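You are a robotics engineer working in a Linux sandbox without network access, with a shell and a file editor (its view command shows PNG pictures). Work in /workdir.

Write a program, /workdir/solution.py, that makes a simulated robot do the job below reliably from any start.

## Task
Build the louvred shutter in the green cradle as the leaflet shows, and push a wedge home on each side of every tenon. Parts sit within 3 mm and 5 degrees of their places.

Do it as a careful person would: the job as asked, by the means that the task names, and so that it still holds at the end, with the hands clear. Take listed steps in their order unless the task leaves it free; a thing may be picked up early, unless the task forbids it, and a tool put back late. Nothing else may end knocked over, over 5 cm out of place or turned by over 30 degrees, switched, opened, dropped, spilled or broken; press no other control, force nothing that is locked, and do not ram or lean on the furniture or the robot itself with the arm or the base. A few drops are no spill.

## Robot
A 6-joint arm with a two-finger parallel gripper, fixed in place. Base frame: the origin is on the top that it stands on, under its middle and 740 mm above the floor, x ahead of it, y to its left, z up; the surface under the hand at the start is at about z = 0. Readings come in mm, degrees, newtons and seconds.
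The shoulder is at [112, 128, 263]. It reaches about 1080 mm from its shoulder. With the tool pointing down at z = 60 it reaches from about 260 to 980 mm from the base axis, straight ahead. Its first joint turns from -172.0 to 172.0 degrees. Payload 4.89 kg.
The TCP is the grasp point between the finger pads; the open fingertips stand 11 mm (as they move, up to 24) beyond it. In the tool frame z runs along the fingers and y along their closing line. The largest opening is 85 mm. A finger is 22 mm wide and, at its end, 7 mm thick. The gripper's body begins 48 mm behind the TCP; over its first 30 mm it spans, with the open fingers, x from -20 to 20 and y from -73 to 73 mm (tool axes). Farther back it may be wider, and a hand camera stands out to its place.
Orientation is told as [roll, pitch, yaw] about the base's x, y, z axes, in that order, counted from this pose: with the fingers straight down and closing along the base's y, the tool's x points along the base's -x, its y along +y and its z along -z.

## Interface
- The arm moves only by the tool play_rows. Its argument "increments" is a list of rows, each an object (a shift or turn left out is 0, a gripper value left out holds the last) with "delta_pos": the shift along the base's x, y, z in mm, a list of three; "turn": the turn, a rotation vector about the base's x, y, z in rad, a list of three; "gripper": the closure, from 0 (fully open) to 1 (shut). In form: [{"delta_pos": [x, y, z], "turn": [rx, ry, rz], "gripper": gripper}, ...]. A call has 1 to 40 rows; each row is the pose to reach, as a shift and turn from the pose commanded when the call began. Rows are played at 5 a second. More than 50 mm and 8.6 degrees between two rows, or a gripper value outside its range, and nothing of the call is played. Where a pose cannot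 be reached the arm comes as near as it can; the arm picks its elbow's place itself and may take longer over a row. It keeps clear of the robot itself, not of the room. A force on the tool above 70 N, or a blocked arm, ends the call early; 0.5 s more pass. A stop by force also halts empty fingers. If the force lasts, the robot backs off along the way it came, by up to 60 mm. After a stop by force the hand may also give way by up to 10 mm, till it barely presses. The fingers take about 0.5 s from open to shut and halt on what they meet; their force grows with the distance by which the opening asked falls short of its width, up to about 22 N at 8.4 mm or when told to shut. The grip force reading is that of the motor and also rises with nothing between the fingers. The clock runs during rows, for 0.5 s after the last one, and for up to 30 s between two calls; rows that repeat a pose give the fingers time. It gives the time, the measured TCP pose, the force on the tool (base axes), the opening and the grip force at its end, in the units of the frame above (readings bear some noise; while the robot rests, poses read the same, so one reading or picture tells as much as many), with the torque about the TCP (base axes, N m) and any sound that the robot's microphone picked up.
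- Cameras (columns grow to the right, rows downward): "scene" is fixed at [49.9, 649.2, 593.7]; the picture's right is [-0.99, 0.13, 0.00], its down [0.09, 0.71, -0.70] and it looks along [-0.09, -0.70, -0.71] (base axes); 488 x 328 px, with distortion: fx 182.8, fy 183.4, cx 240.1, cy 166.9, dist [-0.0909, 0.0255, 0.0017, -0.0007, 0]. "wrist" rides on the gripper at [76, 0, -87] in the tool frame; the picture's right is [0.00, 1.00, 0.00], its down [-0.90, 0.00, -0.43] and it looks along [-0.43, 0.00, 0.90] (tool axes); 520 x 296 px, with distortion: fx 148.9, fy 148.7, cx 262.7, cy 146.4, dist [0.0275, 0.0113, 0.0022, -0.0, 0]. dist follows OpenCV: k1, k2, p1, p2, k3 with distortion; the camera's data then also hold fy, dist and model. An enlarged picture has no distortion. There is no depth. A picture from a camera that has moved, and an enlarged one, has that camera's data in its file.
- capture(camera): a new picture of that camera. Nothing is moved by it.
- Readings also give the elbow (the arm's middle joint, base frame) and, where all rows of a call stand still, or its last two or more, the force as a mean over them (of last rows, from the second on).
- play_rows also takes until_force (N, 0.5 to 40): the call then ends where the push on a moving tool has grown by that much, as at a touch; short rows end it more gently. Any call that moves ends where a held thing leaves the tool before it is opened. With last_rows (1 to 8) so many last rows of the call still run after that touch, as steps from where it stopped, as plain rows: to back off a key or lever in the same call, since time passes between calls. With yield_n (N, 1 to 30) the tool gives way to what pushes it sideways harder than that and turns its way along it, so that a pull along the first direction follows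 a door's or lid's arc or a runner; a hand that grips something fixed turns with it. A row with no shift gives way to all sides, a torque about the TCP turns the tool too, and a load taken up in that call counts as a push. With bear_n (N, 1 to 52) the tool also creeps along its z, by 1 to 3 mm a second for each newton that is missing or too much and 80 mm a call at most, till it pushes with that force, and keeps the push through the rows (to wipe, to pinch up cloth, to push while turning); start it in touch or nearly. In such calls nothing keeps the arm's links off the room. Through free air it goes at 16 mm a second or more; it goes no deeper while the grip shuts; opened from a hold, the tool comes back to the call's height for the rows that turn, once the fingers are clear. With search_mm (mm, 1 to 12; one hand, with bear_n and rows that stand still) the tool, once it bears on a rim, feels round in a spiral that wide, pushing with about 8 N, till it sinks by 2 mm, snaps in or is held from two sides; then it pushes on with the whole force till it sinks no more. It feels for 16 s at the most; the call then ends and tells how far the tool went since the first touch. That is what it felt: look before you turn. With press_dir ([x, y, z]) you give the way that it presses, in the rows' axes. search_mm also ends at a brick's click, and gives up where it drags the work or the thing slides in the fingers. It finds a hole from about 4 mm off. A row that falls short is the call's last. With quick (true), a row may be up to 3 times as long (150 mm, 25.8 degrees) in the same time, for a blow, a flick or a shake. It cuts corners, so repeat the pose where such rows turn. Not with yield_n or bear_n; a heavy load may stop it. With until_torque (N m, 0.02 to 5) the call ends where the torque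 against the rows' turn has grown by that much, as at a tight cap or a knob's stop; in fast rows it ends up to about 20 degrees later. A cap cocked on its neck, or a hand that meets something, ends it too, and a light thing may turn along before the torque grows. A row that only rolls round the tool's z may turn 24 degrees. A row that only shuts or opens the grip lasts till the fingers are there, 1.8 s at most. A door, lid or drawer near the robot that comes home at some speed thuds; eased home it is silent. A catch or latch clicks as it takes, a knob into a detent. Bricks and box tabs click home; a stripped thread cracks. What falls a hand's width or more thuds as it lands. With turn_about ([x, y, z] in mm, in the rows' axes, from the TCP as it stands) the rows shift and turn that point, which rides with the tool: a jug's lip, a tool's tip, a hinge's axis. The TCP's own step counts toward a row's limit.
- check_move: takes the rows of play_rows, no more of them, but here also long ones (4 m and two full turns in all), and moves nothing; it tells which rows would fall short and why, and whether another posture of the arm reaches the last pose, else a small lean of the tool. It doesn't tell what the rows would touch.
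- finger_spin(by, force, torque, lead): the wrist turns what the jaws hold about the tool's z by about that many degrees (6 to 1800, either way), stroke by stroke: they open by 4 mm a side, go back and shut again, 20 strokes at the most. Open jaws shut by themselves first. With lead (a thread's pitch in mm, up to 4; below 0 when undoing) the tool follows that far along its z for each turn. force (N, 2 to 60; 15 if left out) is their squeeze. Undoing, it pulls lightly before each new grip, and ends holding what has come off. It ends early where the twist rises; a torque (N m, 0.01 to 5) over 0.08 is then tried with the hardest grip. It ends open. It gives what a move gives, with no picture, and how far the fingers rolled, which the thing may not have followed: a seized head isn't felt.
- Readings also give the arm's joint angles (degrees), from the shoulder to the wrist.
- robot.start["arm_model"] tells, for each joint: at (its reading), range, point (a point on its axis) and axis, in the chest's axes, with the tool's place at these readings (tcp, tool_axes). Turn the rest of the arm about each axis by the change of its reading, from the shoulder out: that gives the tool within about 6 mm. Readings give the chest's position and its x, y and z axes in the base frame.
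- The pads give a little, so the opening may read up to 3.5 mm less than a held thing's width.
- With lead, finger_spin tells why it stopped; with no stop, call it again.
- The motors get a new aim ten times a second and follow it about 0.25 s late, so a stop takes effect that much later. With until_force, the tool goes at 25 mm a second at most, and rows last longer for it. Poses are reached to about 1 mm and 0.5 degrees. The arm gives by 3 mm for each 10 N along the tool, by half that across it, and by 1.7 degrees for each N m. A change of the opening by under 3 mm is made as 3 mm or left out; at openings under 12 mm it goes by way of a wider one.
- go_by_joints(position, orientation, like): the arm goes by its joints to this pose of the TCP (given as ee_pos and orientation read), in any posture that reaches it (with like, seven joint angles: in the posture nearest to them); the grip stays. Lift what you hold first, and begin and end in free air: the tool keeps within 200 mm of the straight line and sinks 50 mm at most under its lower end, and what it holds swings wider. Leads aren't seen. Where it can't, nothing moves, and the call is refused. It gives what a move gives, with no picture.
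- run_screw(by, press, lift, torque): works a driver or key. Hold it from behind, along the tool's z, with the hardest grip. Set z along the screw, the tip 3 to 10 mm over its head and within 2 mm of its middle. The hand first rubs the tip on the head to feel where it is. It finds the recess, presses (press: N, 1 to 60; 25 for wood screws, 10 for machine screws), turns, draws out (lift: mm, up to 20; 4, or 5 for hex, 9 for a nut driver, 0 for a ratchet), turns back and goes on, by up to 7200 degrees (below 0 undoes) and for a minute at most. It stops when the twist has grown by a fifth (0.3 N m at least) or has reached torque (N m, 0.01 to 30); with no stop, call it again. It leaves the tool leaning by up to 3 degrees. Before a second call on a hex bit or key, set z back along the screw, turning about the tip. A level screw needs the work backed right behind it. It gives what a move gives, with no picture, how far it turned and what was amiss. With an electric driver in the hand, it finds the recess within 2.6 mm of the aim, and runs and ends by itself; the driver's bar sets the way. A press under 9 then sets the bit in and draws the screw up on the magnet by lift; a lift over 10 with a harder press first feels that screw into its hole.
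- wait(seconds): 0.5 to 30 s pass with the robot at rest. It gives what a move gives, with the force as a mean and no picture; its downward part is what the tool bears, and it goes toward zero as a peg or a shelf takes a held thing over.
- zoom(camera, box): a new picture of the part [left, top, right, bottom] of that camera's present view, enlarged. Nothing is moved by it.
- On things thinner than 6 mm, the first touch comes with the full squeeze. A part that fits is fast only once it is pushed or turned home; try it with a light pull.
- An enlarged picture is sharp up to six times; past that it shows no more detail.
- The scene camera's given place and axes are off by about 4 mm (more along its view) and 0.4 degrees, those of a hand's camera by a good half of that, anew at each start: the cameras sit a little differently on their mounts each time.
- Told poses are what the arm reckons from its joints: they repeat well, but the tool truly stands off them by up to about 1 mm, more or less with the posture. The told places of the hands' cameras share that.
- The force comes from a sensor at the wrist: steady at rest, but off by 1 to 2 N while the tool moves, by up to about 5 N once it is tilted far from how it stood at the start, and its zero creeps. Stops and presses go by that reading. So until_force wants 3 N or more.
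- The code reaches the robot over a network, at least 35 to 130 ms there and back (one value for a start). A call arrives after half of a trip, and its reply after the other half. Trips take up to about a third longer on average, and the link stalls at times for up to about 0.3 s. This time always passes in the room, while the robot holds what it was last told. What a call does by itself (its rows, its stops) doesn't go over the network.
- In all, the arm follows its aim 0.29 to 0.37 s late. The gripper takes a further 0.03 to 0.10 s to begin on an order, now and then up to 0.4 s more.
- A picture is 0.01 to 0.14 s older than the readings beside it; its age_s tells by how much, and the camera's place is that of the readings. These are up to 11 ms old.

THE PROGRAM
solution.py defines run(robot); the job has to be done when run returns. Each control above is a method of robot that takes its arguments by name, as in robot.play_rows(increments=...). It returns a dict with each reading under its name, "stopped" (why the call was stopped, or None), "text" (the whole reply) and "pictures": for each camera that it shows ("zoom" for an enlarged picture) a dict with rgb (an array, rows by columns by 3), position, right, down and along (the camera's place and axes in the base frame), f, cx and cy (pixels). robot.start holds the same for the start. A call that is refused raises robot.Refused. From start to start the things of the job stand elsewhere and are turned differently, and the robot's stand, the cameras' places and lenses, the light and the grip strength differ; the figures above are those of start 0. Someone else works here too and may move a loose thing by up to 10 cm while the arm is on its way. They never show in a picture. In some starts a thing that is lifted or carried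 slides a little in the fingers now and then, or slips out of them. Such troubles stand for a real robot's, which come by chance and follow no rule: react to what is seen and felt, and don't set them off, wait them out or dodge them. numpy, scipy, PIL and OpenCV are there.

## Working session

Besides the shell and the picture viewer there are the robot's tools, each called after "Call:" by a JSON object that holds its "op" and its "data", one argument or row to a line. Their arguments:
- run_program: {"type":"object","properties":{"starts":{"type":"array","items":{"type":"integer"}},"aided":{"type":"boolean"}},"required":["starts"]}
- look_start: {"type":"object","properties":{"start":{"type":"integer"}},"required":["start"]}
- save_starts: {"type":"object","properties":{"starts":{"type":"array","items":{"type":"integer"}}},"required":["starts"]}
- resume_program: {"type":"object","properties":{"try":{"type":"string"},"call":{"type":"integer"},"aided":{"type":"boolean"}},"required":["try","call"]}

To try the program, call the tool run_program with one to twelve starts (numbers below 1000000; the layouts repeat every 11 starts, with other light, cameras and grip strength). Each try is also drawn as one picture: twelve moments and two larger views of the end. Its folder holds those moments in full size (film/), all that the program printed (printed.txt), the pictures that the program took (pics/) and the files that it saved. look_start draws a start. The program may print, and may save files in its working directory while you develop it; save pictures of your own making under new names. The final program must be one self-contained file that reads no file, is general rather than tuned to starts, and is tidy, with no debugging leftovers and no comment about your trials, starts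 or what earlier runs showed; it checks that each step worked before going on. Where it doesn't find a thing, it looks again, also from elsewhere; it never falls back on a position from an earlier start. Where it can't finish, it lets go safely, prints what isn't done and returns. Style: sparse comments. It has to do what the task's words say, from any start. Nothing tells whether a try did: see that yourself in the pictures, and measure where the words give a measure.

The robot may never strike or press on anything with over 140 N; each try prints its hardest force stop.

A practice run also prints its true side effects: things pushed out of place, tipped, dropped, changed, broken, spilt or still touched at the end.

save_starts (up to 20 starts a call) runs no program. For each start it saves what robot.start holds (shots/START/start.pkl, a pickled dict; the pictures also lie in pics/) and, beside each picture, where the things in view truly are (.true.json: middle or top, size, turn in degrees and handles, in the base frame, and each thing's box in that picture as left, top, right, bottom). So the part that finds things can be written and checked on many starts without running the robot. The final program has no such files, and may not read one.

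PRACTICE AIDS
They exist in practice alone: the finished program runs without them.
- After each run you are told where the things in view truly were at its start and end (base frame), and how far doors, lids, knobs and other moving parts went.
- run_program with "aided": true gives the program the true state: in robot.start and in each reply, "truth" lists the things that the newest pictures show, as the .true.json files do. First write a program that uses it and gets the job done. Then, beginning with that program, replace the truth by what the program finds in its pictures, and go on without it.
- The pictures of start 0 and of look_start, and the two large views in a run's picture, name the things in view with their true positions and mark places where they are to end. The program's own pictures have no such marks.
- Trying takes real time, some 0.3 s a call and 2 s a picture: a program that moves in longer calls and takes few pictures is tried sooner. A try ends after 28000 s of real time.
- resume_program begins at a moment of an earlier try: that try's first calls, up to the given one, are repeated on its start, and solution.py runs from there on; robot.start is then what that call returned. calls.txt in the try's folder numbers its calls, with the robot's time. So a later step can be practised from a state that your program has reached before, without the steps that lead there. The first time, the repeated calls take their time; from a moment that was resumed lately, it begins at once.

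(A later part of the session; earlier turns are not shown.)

```bash
cd /workdir; cat dev/d_fit.py dev/d_find.py
```

```text
# ---------------------------------------------------------------- fitting shapes to pictures


def freedom(frame, shifts, turns):
    """Twists about the frame's origin, one for each free axis, as large as they are in doubt."""
    twists = [np.r_[s * frame[:3, k], 0, 0, 0] for k, s in enumerate(shifts) if s]
    for k, s in enumerate(turns):
        if s:
            w = np.radians(s) * frame[:3, k]
            twists.append(np.r_[cross(frame[:3, 3], w), w])
    return np.array(twists).reshape(-1, 6)


def resting(T, shift, turn, rise=0.0, tip=0.0):
    return freedom(pose(T[:3, 3]), (shift, shift, rise), (tip, tip, turn))


def twisted(T, twist):
    v, w = twist[:3], twist[3:]
    return pose(T[:3, 3] + v + cross(w, T[:3, 3]), exp_rot(w) @ T[:3, :3])


def edge_points(shape, T, picture, others):
    """Visible points along the shape's edges, with their edge's direction and number."""
    edges = shape.edges
    a, b = apply(T, edges[:, 0]), apply(T, edges[:, 1])
    sight = picture.eye - (a + b) / 2
    distance = np.linalg.norm(sight, axis=1)
    facing = np.einsum("nij,nj->ni", edges[:, 2:4] @ T[:3, :3].T, sight / distance[:, None])
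    pixels = np.linalg.norm(picture.project(a)[0] - picture.project(b)[0], axis=1)
    counts = np.where((facing.max(1) > 0.04) & (pixels > 5), np.clip(pixels / 7, 1, 40), 0).astype(int)
    which = np.repeat(np.arange(len(edges)), counts)
    share = np.concatenate([(np.arange(n) + 0.8) / (n + 0.6) for n in counts])
    points = a[which] + (b - a)[which] * share[:, None]
    seen = picture.holds(points, 4)
    seen[seen] = ~(shape.solid.grown(-0.4).at(T) + others + picture.hand.grown(1.5)).hide(picture.eye, points[seen])
    which = which[seen]
    along = (b - a)[which] / np.linalg.norm(b - a, axis=1)[which, None]
    return points[seen], along, edges[which, 4] @ T[:3, :3].T, which


class Sighting:
    """The contrast steps that a picture shows across a shape's predicted edges."""

    def __init__(self, shape, T, picture, others, twists, spread):
        points, along, dark, which = edge_points(shape, T, picture, others)
        self.count = len(points)
        if not self.count:
            return
        camera = picture.camera
        pixels, depth = picture.project(points)
        tangent = picture.project(points + 0.1 * along)[0] - pixels
        tangent /= np.maximum(np.linalg.norm(tangent, axis=1, keepdims=True), 1e-9)
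        self.normal = normal = np.c_[-tangent[:, 1], tangent[:, 0]]
        local = np.c_[normal * picture.f, -((pixels - picture.centre) * normal).sum(1)] / depth[:, None]
        slope = local @ camera[:3, :3].T
        self.by_twist = np.c_[slope, np.cross(points, slope)] @ twists.T
        self.by_mount = -np.c_[local, np.cross(apply(inv(camera), points), local)]
        self.scale = picture.f / depth
        self.weight = np.minimum(1.0, 5.0 / np.bincount(which)[which])
        self.points, self.pixels, self.which = points, pixels, which  # dev

        reach = int(np.clip(spread * np.linalg.norm(self.by_twist, axis=1).max() + 5, 6, 70))
        steps = np.arange(-reach, reach + 0.1, 0.5)
        if "smooth" not in picture.cache:
            picture.cache["smooth"] = cv2.GaussianBlur(picture.rgb.astype(np.float32), (0, 0), 0.6)
        profile = 0
        for side in (-1.5, 0, 1.5):
            at = ((pixels + side * tangent)[:, None] + normal[:, None] * steps[:, None]).astype(np.float32)
            profile = profile + cv2.remap(picture.cache["smooth"], at[..., 0], at[..., 1], cv2.INTER_CUBIC,
                                          borderMode=cv2.BORDER_REPLICATE) / 3
        change = 2 * ndimage.gaussian_filter1d(profile, 1.4, axis=1, order=1, mode="nearest")
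        size = np.linalg.norm(change, axis=2)
        darker = -np.sign(change.sum(2))
        strength = size / (size + 4 + 0.04 * profile.mean(2))
        strength[darker * np.sign((slope * dark).sum(1))[:, None] < 0] = 0
        left, middle, right = size[:, :-2], size[:, 1:-1], size[:, 2:]
        strength = np.where((middle > left) & (middle >= right), strength[:, 1:-1], 0) ** 2
        offset = steps[1:-1] + 0.25 * (left - right) / np.minimum(left - 2 * middle + right, -1e-6)
        best = np.argsort(-strength, axis=1)[:, :3 + reach // 8]
        self.offset, self.strength, self.darker = (np.take_along_axis(v, best, 1).astype(np.float32)
                                                   for v in (offset, strength, darker[:, 1:-1]))

    def match(self, predicted, width):
        miss = (self.offset - predicted[..., None].astype(np.float32)) / np.float32(width)
        return self.strength * np.exp(-0.5 * miss * miss)


class Fit:
    """A shape's pose from its edges in pictures: T, support (the share of edges found), surplus (found less missed)."""

    MOUNT_DOUBT = np.r_[2.5, 2.5, 4.0, np.radians([0.25] * 3)]

    def __init__(self, shape, T, pictures, twists, others=Boxes(), search=True, calibrate=False):
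        self.T, self.support, self.surplus, self.count = T, 0.0, 0.0, 0
        moved = np.zeros(len(twists) + 6 * calibrate)
        for stage in range(0 if search else 1, 4):
            seen = [Sighting(shape, self.T, p, others, twists, (2.5, 0.7, 0.0, 0.0)[stage]) for p in pictures]
            seen = [s for s in seen if s.count]
            self.count = sum(s.count for s in seen)
            if self.count < 6:
                self.support = 0.0
                return
            slopes = [np.c_[s.by_twist, s.by_mount * self.MOUNT_DOUBT] if calibrate else s.by_twist for s in seen]
            step = self.settle(seen, slopes, moved, stage) if stage else self.search(seen, slopes)
            moved = moved + step
            if calibrate:
                change = step[-6:] * self.MOUNT_DOUBT
                pictures[0].arm.mount = pictures[0].arm.mount @ pose(change[:3], exp_rot(change[3:]))
            self.T = twisted(T, moved[:len(twists)] @ twists)

    @staticmethod
    def search(seen, slopes):
        """The step within the doubt that brings most edges onto contrast."""
        random, count = np.random.default_rng(0), slopes[0].shape[1]
        doubt = max(np.sqrt((J ** 2).sum(1).mean()) for J in slopes)
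        trials, size = np.vstack([np.zeros(count), 1.2 * random.normal(size=(900, count))]), 0.3
        for _ in range(7):
            width = max(1.2, 0.8 * size * doubt)
            score = sum(s.match(trials @ J.T, width).max(2) @ np.sqrt(s.weight) for s, J in zip(seen, slopes))
            trials = trials[np.argsort(-score * (1 - 0.012 * (trials ** 2).sum(1)))[:20]]
            best = trials[0]
            trials = np.vstack([trials, np.repeat(trials, 15, 0) + size * random.normal(size=(300, count))])
            size *= 0.68
        return best

    def settle(self, seen, slopes, moved, stage):
        """Least squares on the nearest steps. Each picture may be a little bloated and shifted."""
        first = len(moved)
        known = np.r_[moved, np.zeros(3 * len(seen))]
        x = np.zeros_like(known)
        for width in ((3.0, 2.2, 1.6), (1.8, 1.3, 1.0), (1.3, 1.0, 0.9, 0.9))[stage - 1]:
            lhs, rhs, found, total = np.eye(len(x)), -known, 0.0, 0.0
            for k, (s, slope) in enumerate(zip(seen, slopes)):
                J = np.c_[slope, np.zeros((s.count, 3 * len(seen)))]
                if len(seen) > 1:
                    J[:, first + 3 * k:first + 3 * k + 2] = 0.25 * s.normal * s.scale[:, None]
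                match = s.match(J @ x, width + 0.3)
                pick = np.arange(s.count), match.argmax(1)
                J[:, first + 3 * k + 2] = 0.4 * s.darker[pick]
                s.miss = s.offset[pick] - J @ x
                match = s.strength[pick] * np.exp(-0.5 * (s.miss / width) ** 2)
                s.trust = match / (match + 0.12)
                w = s.weight * s.trust * np.sqrt(s.strength[pick]) / 0.5 ** 2
                lhs, rhs = lhs + J.T @ (J * w[:, None]), rhs + J.T @ (w * s.offset[pick])
                found, total = found + np.sqrt(s.weight) @ s.trust, total + np.sqrt(s.weight).sum()
            x = np.linalg.solve(lhs, rhs)
        self.support, self.surplus = found / total, 2 * found - total
        return x[:first]


# ---------------------------------------------------------------- finding things by colour

CELL = 5.0


def tints(picture):
    """Logarithms of the red, green and blue."""
    if "tints" not in picture.cache:
        picture.cache["tints"] = np.log(cv2.GaussianBlur(picture.rgb, (0, 0), 0.7) + np.float32(8)).transpose(2, 0, 1)
    return picture.cache["tints"]


def sample(picture, field, points):
    """The field's values where the points show, and zero where they don't."""
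    at = picture.project(points)[0].astype(np.float32)
    return cv2.remap(np.float32(field), at[..., 0], at[..., 1], cv2.INTER_LINEAR) * picture.holds(points)


def greens(picture):
    r, g, b = tints(picture)
    return (g > r) & (2 * g - r - b > 0.27) & (r > b)


def find_cradle(pictures):
    """The green plate's rough pose (its y away from the robot), or None."""
    x, y = np.meshgrid(np.arange(-700, 1100, CELL), np.arange(-1000, 1000, CELL))
    grid, evidence = np.dstack([x, y, np.full_like(x, 10)]), 0
    for picture in pictures:
        r, _, b = tints(picture)
        evidence = evidence + sample(picture, 1.1 * greens(picture) - 1.0 * (b - r > 0.04) - 0.1, grid)
    evidence = np.float32(np.clip(evidence, -1, 1.3))
    kx, ky = np.meshgrid(*[np.arange(-45, 46) * CELL] * 2)
    best, found = 0.35, None
    for yaw in range(0, 180, 3):
        u, v = np.abs(np.dstack([kx, ky]) @ rot(Z, yaw)[:2, :2]).transpose(2, 0, 1)
        inside = (u < 175) & (v < 75)
        around = (u < 195) & (v < 100) & ~inside
        score = (cv2.filter2D(evidence, -1, np.float32(inside))
                 - 0.5 * cv2.filter2D(np.maximum(evidence, -0.3), -1, np.float32(around))) / inside.sum()
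        if score.max() > best:
            k = np.unravel_index(score.argmax(), score.shape)
            away = (rot(Z, yaw) @ Y) @ grid[k] > 0
            best, found = score.max(), level(x[k], y[k], 0, yaw if away else yaw + 180)
    return found


def hue(picture, shape, cast, height):
    """How much each pixel looks like the shape's stuff, from -1 to 1; cast is the table's red over blue."""
    r, g, b = tints(picture)
    warm = r - b - cast
    if shape is WEDGE:
        size = int(picture.f * 12 / norm(picture.on_plane(picture.size / 2, height) - picture.eye)) * 2 + 5
        red = cv2.GaussianBlur(r - g, (0, 0), 0.8)
        ground = cv2.morphologyEx(cv2.GaussianBlur(red, (0, 0), 2), cv2.MORPH_OPEN, np.ones((size, size)))
        field = np.minimum(red - ground - 0.11, red - cast / 3 - 0.2) / 0.06
    elif shape is SLAT:
        field = (warm - 0.65) / 0.12
    elif shape in BOARDS:
        field = (warm - 0.09) / 0.05
    else:
        bright = np.minimum(g - max(np.percentile(g, 99.5), 5.3) + 0.14, warm - 0.03) / 0.05
        field = np.maximum.reduce([(warm * np.exp(r) - 48) / 14, (warm - 0.55) / 0.1, bright])
    return np.where(greens(picture), -1, np.clip(field, -1, 1))


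def covered(picture, boxes, stage=Boxes()):
    """The pixels that the boxes take up, but for what lies behind the stage's top."""
    pixels = np.dstack(np.meshgrid(*[(np.arange(n // 4) + 0.5) * n / (n // 4) - 0.5 for n in picture.size]))
    far = picture.eye + 3000 * picture.rays(pixels).reshape(-1, 3)
    if len(stage.c):
        on_top = picture.on_plane(pixels, stage.corners()[..., 2].max() + 3).reshape(-1, 3)
        far = np.where((tops_under(stage.grown(5), on_top) > 0)[:, None], on_top, far)
    mask = np.float32(boxes.hide(picture.eye, far).reshape(pixels.shape[:2]))
    return cv2.resize(mask, picture.rgb.shape[1::-1]) > 0.2


def tops_under(boxes, points):
    """The height of the highest of the level boxes that each point lies on or over; else zero."""
    local = np.einsum("nij,...ni->...nj", boxes.a, points[..., None, :] - boxes.c)
    tops = (boxes.c + boxes.h)[:, 2]
    under = (np.abs(local) < boxes.h)[..., :2].all(-1) & (tops < points[..., 2:] + 15)
    return (under * tops).max(-1, initial=0)


class Hunt:
    """Looks for poses in which a shape's stuff shows inside it, and not around it, in all of the pictures."""

    def __init__(self, shape, pictures, scout, known, allowed):
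        self.shape, self.pictures, self.allowed = shape, pictures, allowed
        self.random = random = np.random.default_rng(2)
        self.floors, self.decoys = scout.floors(), np.reshape(scout.decoys[shape], (-1, 3))
        self.stage = stage = scout.stage() if shape is WEDGE else Boxes()
        self.levels = [0] if shape in BOARDS else [0, 0, BOARD, BOARD, PLATE, RACK, *(stage.c + stage.h)[:, 2]]
        self.fields = [np.float32(hue(p, shape, scout.cast, max(self.levels) ** 0.9 + 4)
                                  * ~covered(p, known.grown(2) + p.hand.grown(3) + p.body, stage)) for p in pictures]
        boxes = shape.solid[:1] if shape in BOARDS else shape.solid
        corners, self.margin = boxes.corners(), 3 + boxes.h.max() / 25
        self.reach = np.linalg.norm(corners, axis=2).max()
        which = random.integers(len(boxes.c), size=300)
        spread = random.uniform(-1, 1, (300, 3))
        self.inner = np.vstack([*boxes.grown(-0.8).corners(), (boxes.c[which] + 0.9 * spread * boxes.h[which])[:50]])
        spread[np.arange(300), random.integers(3, size=300)] *= 1e6
        outer = boxes.c[which] + np.clip(spread, -1, 1) * (boxes.h[which] + self.margin)
        clear = (np.abs(outer[:, None] - boxes.c) - boxes.h).max(2).min(1) > 0.9 * self.margin
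        self.outer = outer[clear & ((np.abs(spread[:, 2]) < 1) | (boxes.h[:, 2].max() > 30))][:60]

    def scores(self, poses):
        points = np.vstack([self.inner, self.outer]) @ poses[:, :3, :3].transpose(0, 2, 1) + poses[:, None, :3, 3]
        total, count, least = np.zeros(points.shape[:2]), np.zeros(points.shape[:2]), np.ones(points.shape[:2])
        for picture, field in zip(self.pictures, self.fields):
            near = picture.holds(poses[:, :3, 3], -picture.f * self.reach / 250)
            near &= ~self.stage.grown((8, 8, -5)).hide(picture.eye, poses[:, :3, 3])
            if near.any():
                values = sample(picture, field, points[near])
                total[near] += values
                count[near] += values != 0
                least[near] = np.where(values != 0, np.minimum(least[near], values), least[near])
        n = len(self.inner)
        inside, around = (total / (count + 0.5))[:, :n].mean(1), (np.maximum(least, 0) * (count > 0))[:, n:].mean(1)
        return inside - 0.8 * around - self.oddness(poses)

    def oddness(self, poses):
        """A penalty for floating, for sinking into the table and for places that deceived before."""
        places = poses[:, :3, 3]
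        lowest = (poses[:, 2, :3] @ self.inner.T).min(1) + places[:, 2]
        floating = np.maximum(lowest - np.maximum(tops_under(self.floors, places), BOARD) - 1, 0)
        decoys = (np.linalg.norm(places[:, None] - self.decoys, axis=2) < 35).sum(1)
        return 0.01 * floating + 0.03 * np.maximum(-lowest, 0) + 0.15 * decoys + 2 * ~self.allowed(places)

    def seeds(self, count):
        """Resting poses that touch pixels of the right colour."""
        random, poses = self.random, []
        rests = self.shape.rests[:1] if self.shape in STILES else 2 * self.shape.rests + self.shape.leans
        rests = np.array([level(0, 0, 0, yaw) @ T for yaw in range(0, 360, 5) for T in rests])
        for picture, field in zip(self.pictures, self.fields):
            pixels = np.argwhere(field > 0.2)[:, ::-1]
            for height in self.levels:
                spots = picture.on_plane(pixels, height + 12)
                able = pixels[self.allowed(spots, 40 + self.reach / 2)
                              & (tops_under(self.floors.grown((20, 20, 0)), spots) >= height)]
                if len(able):
                    n = min(count // len(self.levels), 2 * len(able)) + 1
                    T = rests[random.integers(len(rests), size=n)]
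                    T[:, 2, 3] += height
                    inner = self.inner[random.integers(len(self.inner), size=n)]
                    p = np.einsum("nij,nj->ni", T[:, :3, :3], inner) + T[:, :3, 3]
                    T[:, :3, 3] += picture.on_plane(able[random.integers(len(able), size=n)], p[:, 2:]) - p
                    poses.append(T)
        return np.concatenate(poses + [np.zeros((0, 4, 4))])

    def best(self):
        """The best score and its pose."""
        poses, free = self.seeds(6000 // len(self.pictures)), self.shape not in BOARDS
        if not len(poses):
            return -1.0, None
        for size, keep in zip(0.65 ** np.arange(8), (60, 40, 30, 20, 12, 8, 6, 6)):
            kept, scale = [], (*[self.reach] * 3, 1)
            for T in poses[np.argsort(-self.scores(poses))[:400]]:
                if len(kept) < keep and all(np.abs((T - K)[:3] * scale).max() > size * self.reach / 4 for K in kept):
                    kept.append(T)
            poses = np.repeat(kept, 20, 0)
            steps = size * self.random.normal(size=(len(poses), 6)) * (np.arange(len(poses)) % 20 > 0)[:, None]
            steps *= self.random.random(steps.shape) < 0.6
            turns = Rotation.from_rotvec(steps[:, :3] * (0.05 * free, 0.05 * free, 0.25)).as_matrix()
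            poses[:, :3, :3] = turns @ poses[:, :3, :3]
            poses[:, :3, 3] += steps[:, 3:] * (self.reach / 5, self.reach / 5, 4 * free)
        scores = self.scores(poses)
        return scores.max(), poses[scores.argmax()]

    def strike(self, T):
        """Takes the shape at this pose out of the pictures."""
        for picture, field in zip(self.pictures, self.fields):
            field[covered(picture, self.shape.solid.grown(self.margin).at(T))] = 0


class Match(Hunt):
    """A hunt round one place, where the shape's outline has to cover its stuff."""

    def __init__(self, shape, pictures, scout, known, T):
        radius = 28 + shape.size / 5
        super().__init__(shape, pictures, scout, known,
                         lambda p, margin=0: np.linalg.norm(p - T[:3, 3], axis=-1) < radius + margin)
        self.decoys = self.decoys[:0]
        for picture, field in zip(pictures, self.fields):
            field[(field > 0) & ~covered(picture, shape.solid.grown(radius).at(T))] = 0

    def scores(self, poses):
        gain, total = np.zeros(len(poses)), 1.0
        for picture, field in zip(self.pictures, self.fields):
            small = cv2.resize(field, None, fx=0.5, fy=0.5, interpolation=cv2.INTER_AREA)
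            total += np.maximum(small, 0).sum()
            hulls = [picture.project(hull @ poses[:, :3, :3].transpose(0, 2, 1) + poses[:, None, :3, 3])[0]
                     for hull in self.shape.hulls]
            for k, outlines in enumerate(zip(*[np.int32(4 * hull - 2) for hull in hulls])):
                mask = np.zeros(small.shape, np.uint8)
                for points in outlines:
                    cv2.fillConvexPoly(mask, cv2.convexHull(points), 1, shift=3)
                gain[k] += cv2.mean(small, mask)[0] * cv2.countNonZero(mask)
        return gain / total - self.oddness(poses)
```

```bash
cd /workdir; cat dev/e_scout.py dev/b_arm.py
```

```text
# ---------------------------------------------------------------- finding the kit


class Lost(Trouble):
    """A part is not where it was thought to be."""

    def __init__(self, part, why):
        super().__init__(f"the {part.name} {why}")
        self.part = part


def area(T, hx, hy, heights=(0,), step=30):
    xs, ys = (np.linspace(-h, h, 2 + int(2 * h / step)) for h in (hx, hy))
    return apply(T, list(itertools.product(xs, ys, heights)))


BEHIND = level(0, 183, 0)


class Scout(Pilot):
    """Finds the cradle, the boards and the parts."""

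    def __init__(self, arm):
        super().__init__(arm)
        self.cradle, self.site, self.cast = None, None, 0.0
        self.decoys, self.last_lost = collections.defaultdict(list), {}

    def loose(self, shape):
        return [t for t in self.things if t.shape is shape and not t.seat]

    def missing(self, shape):
        return KIT[shape] - sum(t.shape is shape for t in self.things)

    def on_table(self, points, margin=0):
        within = (np.abs(apply(inv(self.site), points)[..., :2] + (0, 15)) < vec(610, 370) + margin).all(-1)
        return within & (np.linalg.norm(points - SHOULDER, axis=-1) < 1080 + margin)

    def boards(self):
        return [t for t in self.things if t.shape in BOARDS]

    def stage(self):
        """The upper stile once it is fitted: a wedge may come to lie on it."""
        return Boxes.join(t.solid for t in self.things if t.shape is UPPER and t.seat)

    def floors(self):
        return Boxes.join(t.solid for t in self.boards() + [self.cradle]) + self.stage()

    def floor(self, shape, T):
        """The height of the surface that a part rests on; it may overhang its edge."""
        points = np.vstack([*shape.solid.at(T).corners(), T[:3, 3]])
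        tops = tops_under(self.floors(), points)
        return tops[np.abs(tops - points[:, 2].min()).argmin()]

    def woodwork(self, *but):
        """All that is known and might be mistaken for a part."""
        return self.bulk(self.cradle, *self.boards(), *but) + self.cradle.solid[1:]

    def hunt(self, shape, pictures):
        return Hunt(shape, pictures, self, self.woodwork(), self.on_table)

    def at_rest(self, shape, T):
        """The nearest pose in which the shape rests flat on what is under it."""
        rest = max(shape.rests, key=lambda rest: rest[2, :3] @ T[2, :3])
        up = T[:3, :3] @ rest[2, :3]
        return pose((*T[:2, 3], self.floor(shape, T) + rest[2, 3]), rot(cross(up, Z), angle(up, Z)) @ T[:3, :3])

    def find_site(self):
        """Finds the cradle, and from three views of it how the wrist camera sits on its mount."""
        arm = self.arm
        pictures = [Picture(arm.robot.start["pictures"]["scene"]), Picture(arm.lens, arm)]
        C = find_cradle(pictures)
        for yaw in (40, -40):
            if C is None:
                arm.play([pose(arm.aim[:3, 3], tool_turn(yaw))])
                pictures += [Picture(arm.robot.capture(camera=name)["pictures"][name], rider)
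                             for name, rider in (("scene", None), ("wrist", arm))]
                C = find_cradle(pictures)
        if C is None:
            raise Trouble("the cradle is not in sight")
        self.cradle = Thing(CRADLE, C)
        self.things, self.site, self.room = [self.cradle], C, ROOM.at(C)
        self.unseen = Boxes.spans((-650, 650, -450, 400, 0, 145)).at(C) + LEAFLET.solid.grown((75, 25, 25)).at(C @ BEHIND)
        pictures = [self.look(area(C, 180, 80, [12]), 280, but=self.things, yaws=[heading(C[:3, 0]) + yaw])
                    for yaw in (90, 0, 270)]
        tries = []
        for depth in [0] + both(2, 4.5, 7):
            arm.mount = pose(depth * Z)
            tries.append((Fit(CRADLE, C, pictures, resting(C, 5, 1.5), calibrate=True), arm.mount))
        fit, arm.mount = max(tries, key=lambda option: option[0].support)
        say('cradle', fm(fit.T), fit.support, fm(arm.mount))
        if fit.support < 0.4:
            raise Trouble("the cradle is not recognised")
        self.cradle.T = fit.T

    def scan(self, x, y, hx, hy, distance, slants, zoom):
        """Pictures of a stretch of the table from each of the slants."""
        points = area(self.site @ level(x, y, 0), hx, hy, (0, 60))
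        raised = self.stage().corners().reshape(-1, 3)
        raised = raised[(np.abs(apply(inv(self.site), raised)[:, :2] - (x, y)) < (hx, hy)).all(1)]
        points, pictures = np.vstack([points[self.on_table(points, 20)], np.repeat(raised, 6, 0)]), []
        for slant in slants:
            try:
                self.face(points[::7], distance, [self.site[:3, :3] @ vec(*slant, -1)], self.things)
            except Trouble:
                continue
            pictures += self.arm.mosaic(points, zoom)
        return pictures

    def survey(self):
        pictures = self.scan(-380, -20, 240, 300, 420, [(0, 0), (0, 0.6), (-0.6, 0)], 2.2)
        pictures += self.scan(380, -60, 240, 320, 420, [(0, 0), (0, 0.55), (0, -0.55)], 2.6)
        table = area(self.cradle.T @ level(0, -110, 0), 600, 260)[None]
        warmth = [sample(p, tints(p)[0] - tints(p)[2], table)[p.holds(table)] for p in pictures]
        self.cast = float(np.percentile(np.concatenate(warmth), 35))
        self.find_leaflet(pictures)
        self.find_boards(pictures)
        for shape in KIT:
            self.gather(shape, pictures)
        for shape in (LOWER, UPPER, RAIL, SLAT):
            self.seek(shape, self.cradle.place)
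            if self.missing(shape):
                raise Trouble(f"a {NAMES[shape]} is not to be found")
        self.unseen = Boxes()

    def find_leaflet(self, pictures):
        """Finds the leaflet's stand behind the cradle; the room's walls go by it."""
        guesses = [self.cradle.T @ BEHIND @ level(x, y, 0) for x in [0] + both(30, 60, 90) for y in (0, 25, -25)]
        fits = []
        for T in guesses:
            fits.append(Fit(LEAFLET, T, pictures, resting(T, 12, 2)))
            if fits[-1].support > 0.7:
                break
        fit = max(fits, key=lambda fit: fit.support)
        say('leaflet', len(fits), round(fit.support, 2), fm(inv(self.cradle.T) @ fit.T))
        if fit.support < 0.5:
            raise Trouble("the leaflet is not to be found")
        self.things.append(Thing(LEAFLET, fit.T))
        self.site = fit.T @ inv(BEHIND)
        self.room = ROOM.at(self.site)

    def find_boards(self, pictures):
        """Finds the two boards and the parts that stand in their racks."""
        hunt, kinds = self.hunt(SLAT_BOARD, pictures), list(BOARDS)
        while kinds:
            score, T = hunt.best()
            if score < 0.4:
                raise Trouble("a parts board is not to be found")
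            hunt.strike(T)
            fits = []
            for kind, yaw in itertools.product(kinds, (0, 180)):
                stocked, (shape, places) = Shape().include(kind, np.eye(4)), BOARDS[kind]
                for place in places:
                    stocked.include(shape, place)
                fits.append((Fit(stocked, T @ level(0, 0, 0, yaw), pictures, resting(T, 5, 2), self.bulk()), kind))
            fit, kind = max(fits, key=lambda option: option[0].support)
            say('board', round(score, 2), [round(f.support, 2) for f, _ in fits], fm(fit.T))
            kinds.remove(kind)
            self.things.append(Thing(kind, fit.T))
            shape, places = BOARDS[kind]
            poses = fit.T @ np.array(places)
            scores = self.hunt(shape, pictures).scores(poses)
            say('  racked', scores)
            self.things += [Thing(shape, T) for T in poses[scores > 0]]

    def gather(self, shape, pictures):
        """Adds the missing parts of a kind that the pictures show."""
        if not self.missing(shape):
            return
        hunt = self.hunt(shape, pictures)
        for _ in range(self.missing(shape) + 2):
            score, T = hunt.best()
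            say('hunt', NAMES[shape], round(score, 2), T is not None and fm(T))
            if score < 0.22:
                return
            kind, T = self.which_stile(T, pictures) if shape in STILES else (shape, T)
            hunt.strike(T)
            self.things.append(Thing(kind if self.missing(kind) else shape, T, sure=False, known=False))
            if not self.missing(shape):
                return

    def which_stile(self, T, pictures):
        """Tells the stiles apart by their slots. Another part at a stile's end may have drawn the pose along."""
        fits = []
        for x in [0] + both(25, 50, 75, 100):
            guess = T @ level(x, 0, 0)
            fits += [(Fit(kind, guess, pictures, freedom(guess, (10, 3, 3), (3, 2, 2)), self.bulk()), kind)
                     for kind in STILES]
            fit, kind = max(fits, key=lambda option: option[0].support + 0.04 * (option[1] is LOWER))
            if fit.support > 0.72:
                break
        say('  stile', len(fits), NAMES[kind], round(fit.support, 2))
        return kind, fit.T

    def seek(self, shape, near):
        """Searches for the missing parts of a kind, first round a place and then all over the table."""
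        first = apply(inv(self.site), near)[:2]
        others = sorted(itertools.product((-400, 0, 400), (-200, 140)), key=lambda middle: norm(middle - first))
        for slants in ([(0, 0), (0.1, 0.6), (0.55, -0.2)], [(-0.55, 0.2), (-0.1, -0.55), (0.4, 0.4)]):
            for x, y in [first] + others:
                if not self.missing(shape):
                    return
                pictures = self.scan(x, y, 220, 200, 340, slants, 2.6 if shape is WEDGE else 1.6)
                if pictures:
                    self.gather(shape, pictures)

    def close_up(self, part, slant, opposite=None):
        """A picture from beside the part (with a small slant: from above one of its ends), maybe opposite to another."""
        side = unit(cross(part.length, Z) if part.lies else part.T[:3, 1] * (1, 1, 0))
        side = slant * (side if slant > 0.5 else cross(Z, side))
        sides = [side * np.sign(side @ (opposite.eye - part.place))] if opposite else [side, -side]
        points = part.solid.grown(10).corners()
        points[..., 2] = np.maximum(points[..., 2], part.solid.corners()[..., 2].min() + 4)
        return self.look(points, 135 + 0.8 * part.shape.size, [side - Z for side in sides], [part])

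    def inspect(self, part):
        """Looks at a loose part from close by and settles how it lies."""
        try:
            before, pictures = part.T, [self.close_up(part, 0.35), self.close_up(part, 0.9)]
        except Trouble:
            raise Lost(part, "cannot be seen from close by")
        self.recognise(part, pictures)
        swung = abs(part.T[2, 2]) < 0.7 and abs(before[:3, 2] @ part.T[:3, 2]) < 0.9
        if swung or part.rolled or apart(before, part.T)[0] > 12:
            self.recognise(part, pictures + [self.close_up(part, 0.9, pictures[1] if part.rolled else None)])
        part.sure = part.known = True

    def recognise(self, part, pictures):
        shape, size, others = part.shape, part.shape.size, self.bulk(part)
        match = Match(shape, pictures, self, self.woodwork(part), part.T)
        score, T = match.best()
        if score < 0.1:
            raise Lost(part, "is not where it was seen")
        turns = [rot(X, roll) for roll in (0, 90, 180, 270)] if shape in STILES else [np.eye(3)]
        if shape in (RAIL, WEDGE):
            turns = [rot(X, flip) @ rot(Z, roll) for flip in (0, 180)[:1 + (abs(T[2, 2]) < 0.7)] for roll in (0, 90)]
        shift, turn, fits = 1 + size / 40, 2 + 100 / size, []
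        for R in turns:
            flat = self.at_rest(shape, T @ pose(R=R))
            fits += [Fit(shape, flat, pictures, resting(flat, 1.5 * shift, turn, 0.4), others),
                     Fit(shape, T @ pose(R=R), pictures, resting(T, shift, turn, 2, 1 + 60 / size), others)]
        scores = match.scores(np.array([fit.T for fit in fits]))
        # Only its holes tell which way up a stile lies, so there the number of edges counts.
        merits = [fit.surplus / 70 if shape in STILES else fit.support for fit in fits]
        fit = fits[np.argmax(merits + scores - 0.06 * (np.arange(len(fits)) % 2))]
        if shape in STILES: say('  surplus', [round(f.surplus) for f in fits])
        say('inspect', part.name, round(score, 2), [f'{f.support:.2f}+{s:.2f}' for f, s in zip(fits, scores)], fm(fit.T), 'tilt', round(angle(fit.T[:3, 2], Z), 1))
        if fit.support < 0.4:
            raise Lost(part, "is not recognised")
        part.T = fit.T



# ---------------------------------------------------------------- pictures and motion


class Trouble(Exception):
    """A step did not work; it may be tried again."""


def tool_turn(yaw, pitch=0.0, roll=0.0):
    return rot(Z, yaw) @ rot(Y, pitch) @ rot(X, roll) @ DOWN


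class Picture:
    """An undistorted picture. Its camera rides on the mount, so it gains from later calibration."""

    def __init__(self, data, arm=None):
        self.f, self.centre = data["f"], vec(data["cx"], data["cy"])
        self.rgb = np.ascontiguousarray(data["rgb"])
        self.size = vec(self.rgb.shape[1], self.rgb.shape[0])
        if "dist" in data:
            seen = np.array([[self.f, 0, data["cx"]], [0, data["fy"], data["cy"]], [0, 0, 1]])
            ideal = np.array([[self.f, 0, data["cx"]], [0, self.f, data["cy"]], [0, 0, 1]])
            self.rgb = cv2.undistort(self.rgb, seen, np.array(data["dist"], float), None, ideal)
        u, _, v = np.linalg.svd(np.array([data["right"], data["down"], data["along"]]).T)
        self.told = pose(data["position"], u @ v)
        self.arm = arm
        self.tool = self.told @ inv(LENS) if arm else None
        self.hand = hand_boxes(arm.width).at(self.tool) if arm else Boxes()
        self.body = arm_frames(arm.q)[1][:2] + STAND + TRUNK if arm else Boxes()
        self.cache = {}

    @property
    def camera(self):
        return self.told @ self.arm.mount if self.arm else self.told

    @property
    def eye(self):
        return self.camera[:3, 3]

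    def project(self, points):
        """Pixels and depths of points."""
        local = apply(inv(self.camera), points)
        depth = np.maximum(local[..., 2], 1.0)
        return self.centre + self.f * local[..., :2] / depth[..., None], local[..., 2]

    def rays(self, pixels):
        flat = (np.asarray(pixels, float) - self.centre) / self.f
        return np.concatenate([flat, np.ones_like(flat[..., :1])], -1) @ self.camera[:3, :3].T

    def on_plane(self, pixels, z):
        rays = self.rays(pixels)
        return self.eye + rays * ((z - self.eye[2]) / np.minimum(rays[..., 2:], -1e-3))

    def holds(self, points, border=2):
        pixels, depth = self.project(points)
        return (depth > 20) & (pixels >= border).all(-1) & (pixels <= self.size - 1 - border).all(-1)


class Arm:
    """The robot's controls in terms of poses, with the last readings."""

    def __init__(self, robot):
        self.robot = robot
        self.mount, self.bias = np.eye(4), np.eye(4)
        self.lens = robot.start["pictures"]["wrist"]
        self.read(robot.start)
        # Poses are counted as the wrist camera's place tells them.
        tool = Picture(self.lens, self).tool
        self.bias = pose(tool[:3, 3] - self.T[:3, 3], tool[:3, :3] @ self.T[:3, :3].T)
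        self.read(robot.start)
        self.aim, self.opening = self.T.copy(), FULL_OPENING

    def read(self, reply):
        roll, pitch, yaw = reply["orientation"]
        self.T = pose(self.bias[:3, 3] + reply["ee_pos"], self.bias[:3, :3] @ tool_turn(yaw, pitch, roll))
        self.q = np.array(reply["joint angles"], float)[[0, 1, 3, 4, 5, 6]]
        self.force = np.array(reply["contact_force"], float)
        self.width = max(0.0, float(reply["gripper_width"]))
        self.squeeze = float(reply["grip_force"])
        self.stopped = reply["stopped"]
        self.short = "out of reach" in reply["text"]

    def rows(self, path):
        closure = float(np.clip(1 - self.opening / FULL_OPENING, 0, 1))
        return [{"delta_pos": (T[:3, 3] - self.aim[:3, 3]).tolist(),
                 "turn": log_rot(T[:3, :3] @ self.aim[:3, :3].T).tolist(), "gripper": closure} for T in path]

    def play(self, path, opening=None, **options):
        """Plays poses as rows; False if the move ended early."""
        if opening is not None:
            self.opening = opening
        dense = []
        for T in path:
            dense += between(dense[-1] if dense else self.aim, T, 49.0, 8.5)
        while dense:
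            count = min(len(dense), 40)
            count = next((k for k in range(1, count) if apart(self.aim, dense[k])[1] > 170), count)
            chunk, dense = dense[:count], dense[count:]
            self.read(self.robot.play_rows(increments=self.rows(chunk), **options))
            if self.stopped or self.short:
                self.aim = self.T.copy()
                return False
            self.aim = chunk[-1]
        return True

    def wait(self, seconds=0.5):
        self.read(self.robot.wait(seconds=seconds))

    def pixels(self, points):
        """Where the points show in the wrist camera's whole view."""
        lens = self.lens
        local = apply(inv(self.T @ LENS @ self.mount), np.reshape(points, (-1, 3)))
        flat = np.clip(local[:, :2] / np.maximum(local[:, 2:], 20), -2, 2)
        r2 = (flat ** 2).sum(1, keepdims=True)
        return vec(lens["cx"], lens["cy"]) + lens["f"] * flat * (1 + lens["dist"][0] * r2 + lens["dist"][1] * r2 ** 2)

    def picture(self, points, border=1.1):
        """An enlarged wrist picture that holds the points."""
        pixels, size = self.pixels(points), vec(*self.lens["rgb"].shape[1::-1])
        half = size / 2 * np.clip((border * np.ptp(pixels, axis=0) / size).max(), 1 / 6, 0.9)
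        middle = np.clip((pixels.min(0) + pixels.max(0)) / 2, half, size - half)
        box = [int(round(v)) for v in (*(middle - half), *(middle + half))]
        return Picture(self.robot.zoom(camera="wrist", box=box)["pictures"]["zoom"], self)

    def mosaic(self, points, zoom):
        """Pictures, enlarged about that much, that hold the points between them."""
        pixels, size = self.pixels(points), vec(*self.lens["rgb"].shape[1::-1])
        seen = ((pixels > 0) & (pixels < size)).all(1)
        points, pixels = points[seen], pixels[seen] - pixels[seen].min(0, initial=np.inf)
        span = pixels.max(0, initial=0) + 1
        tiles = pixels // (span / np.ceil(span * zoom / size)) @ (1, 100)
        return [self.picture(points[tiles == k], 1.15) for k in np.unique(tiles) if (tiles == k).mean() > 0.02]
```

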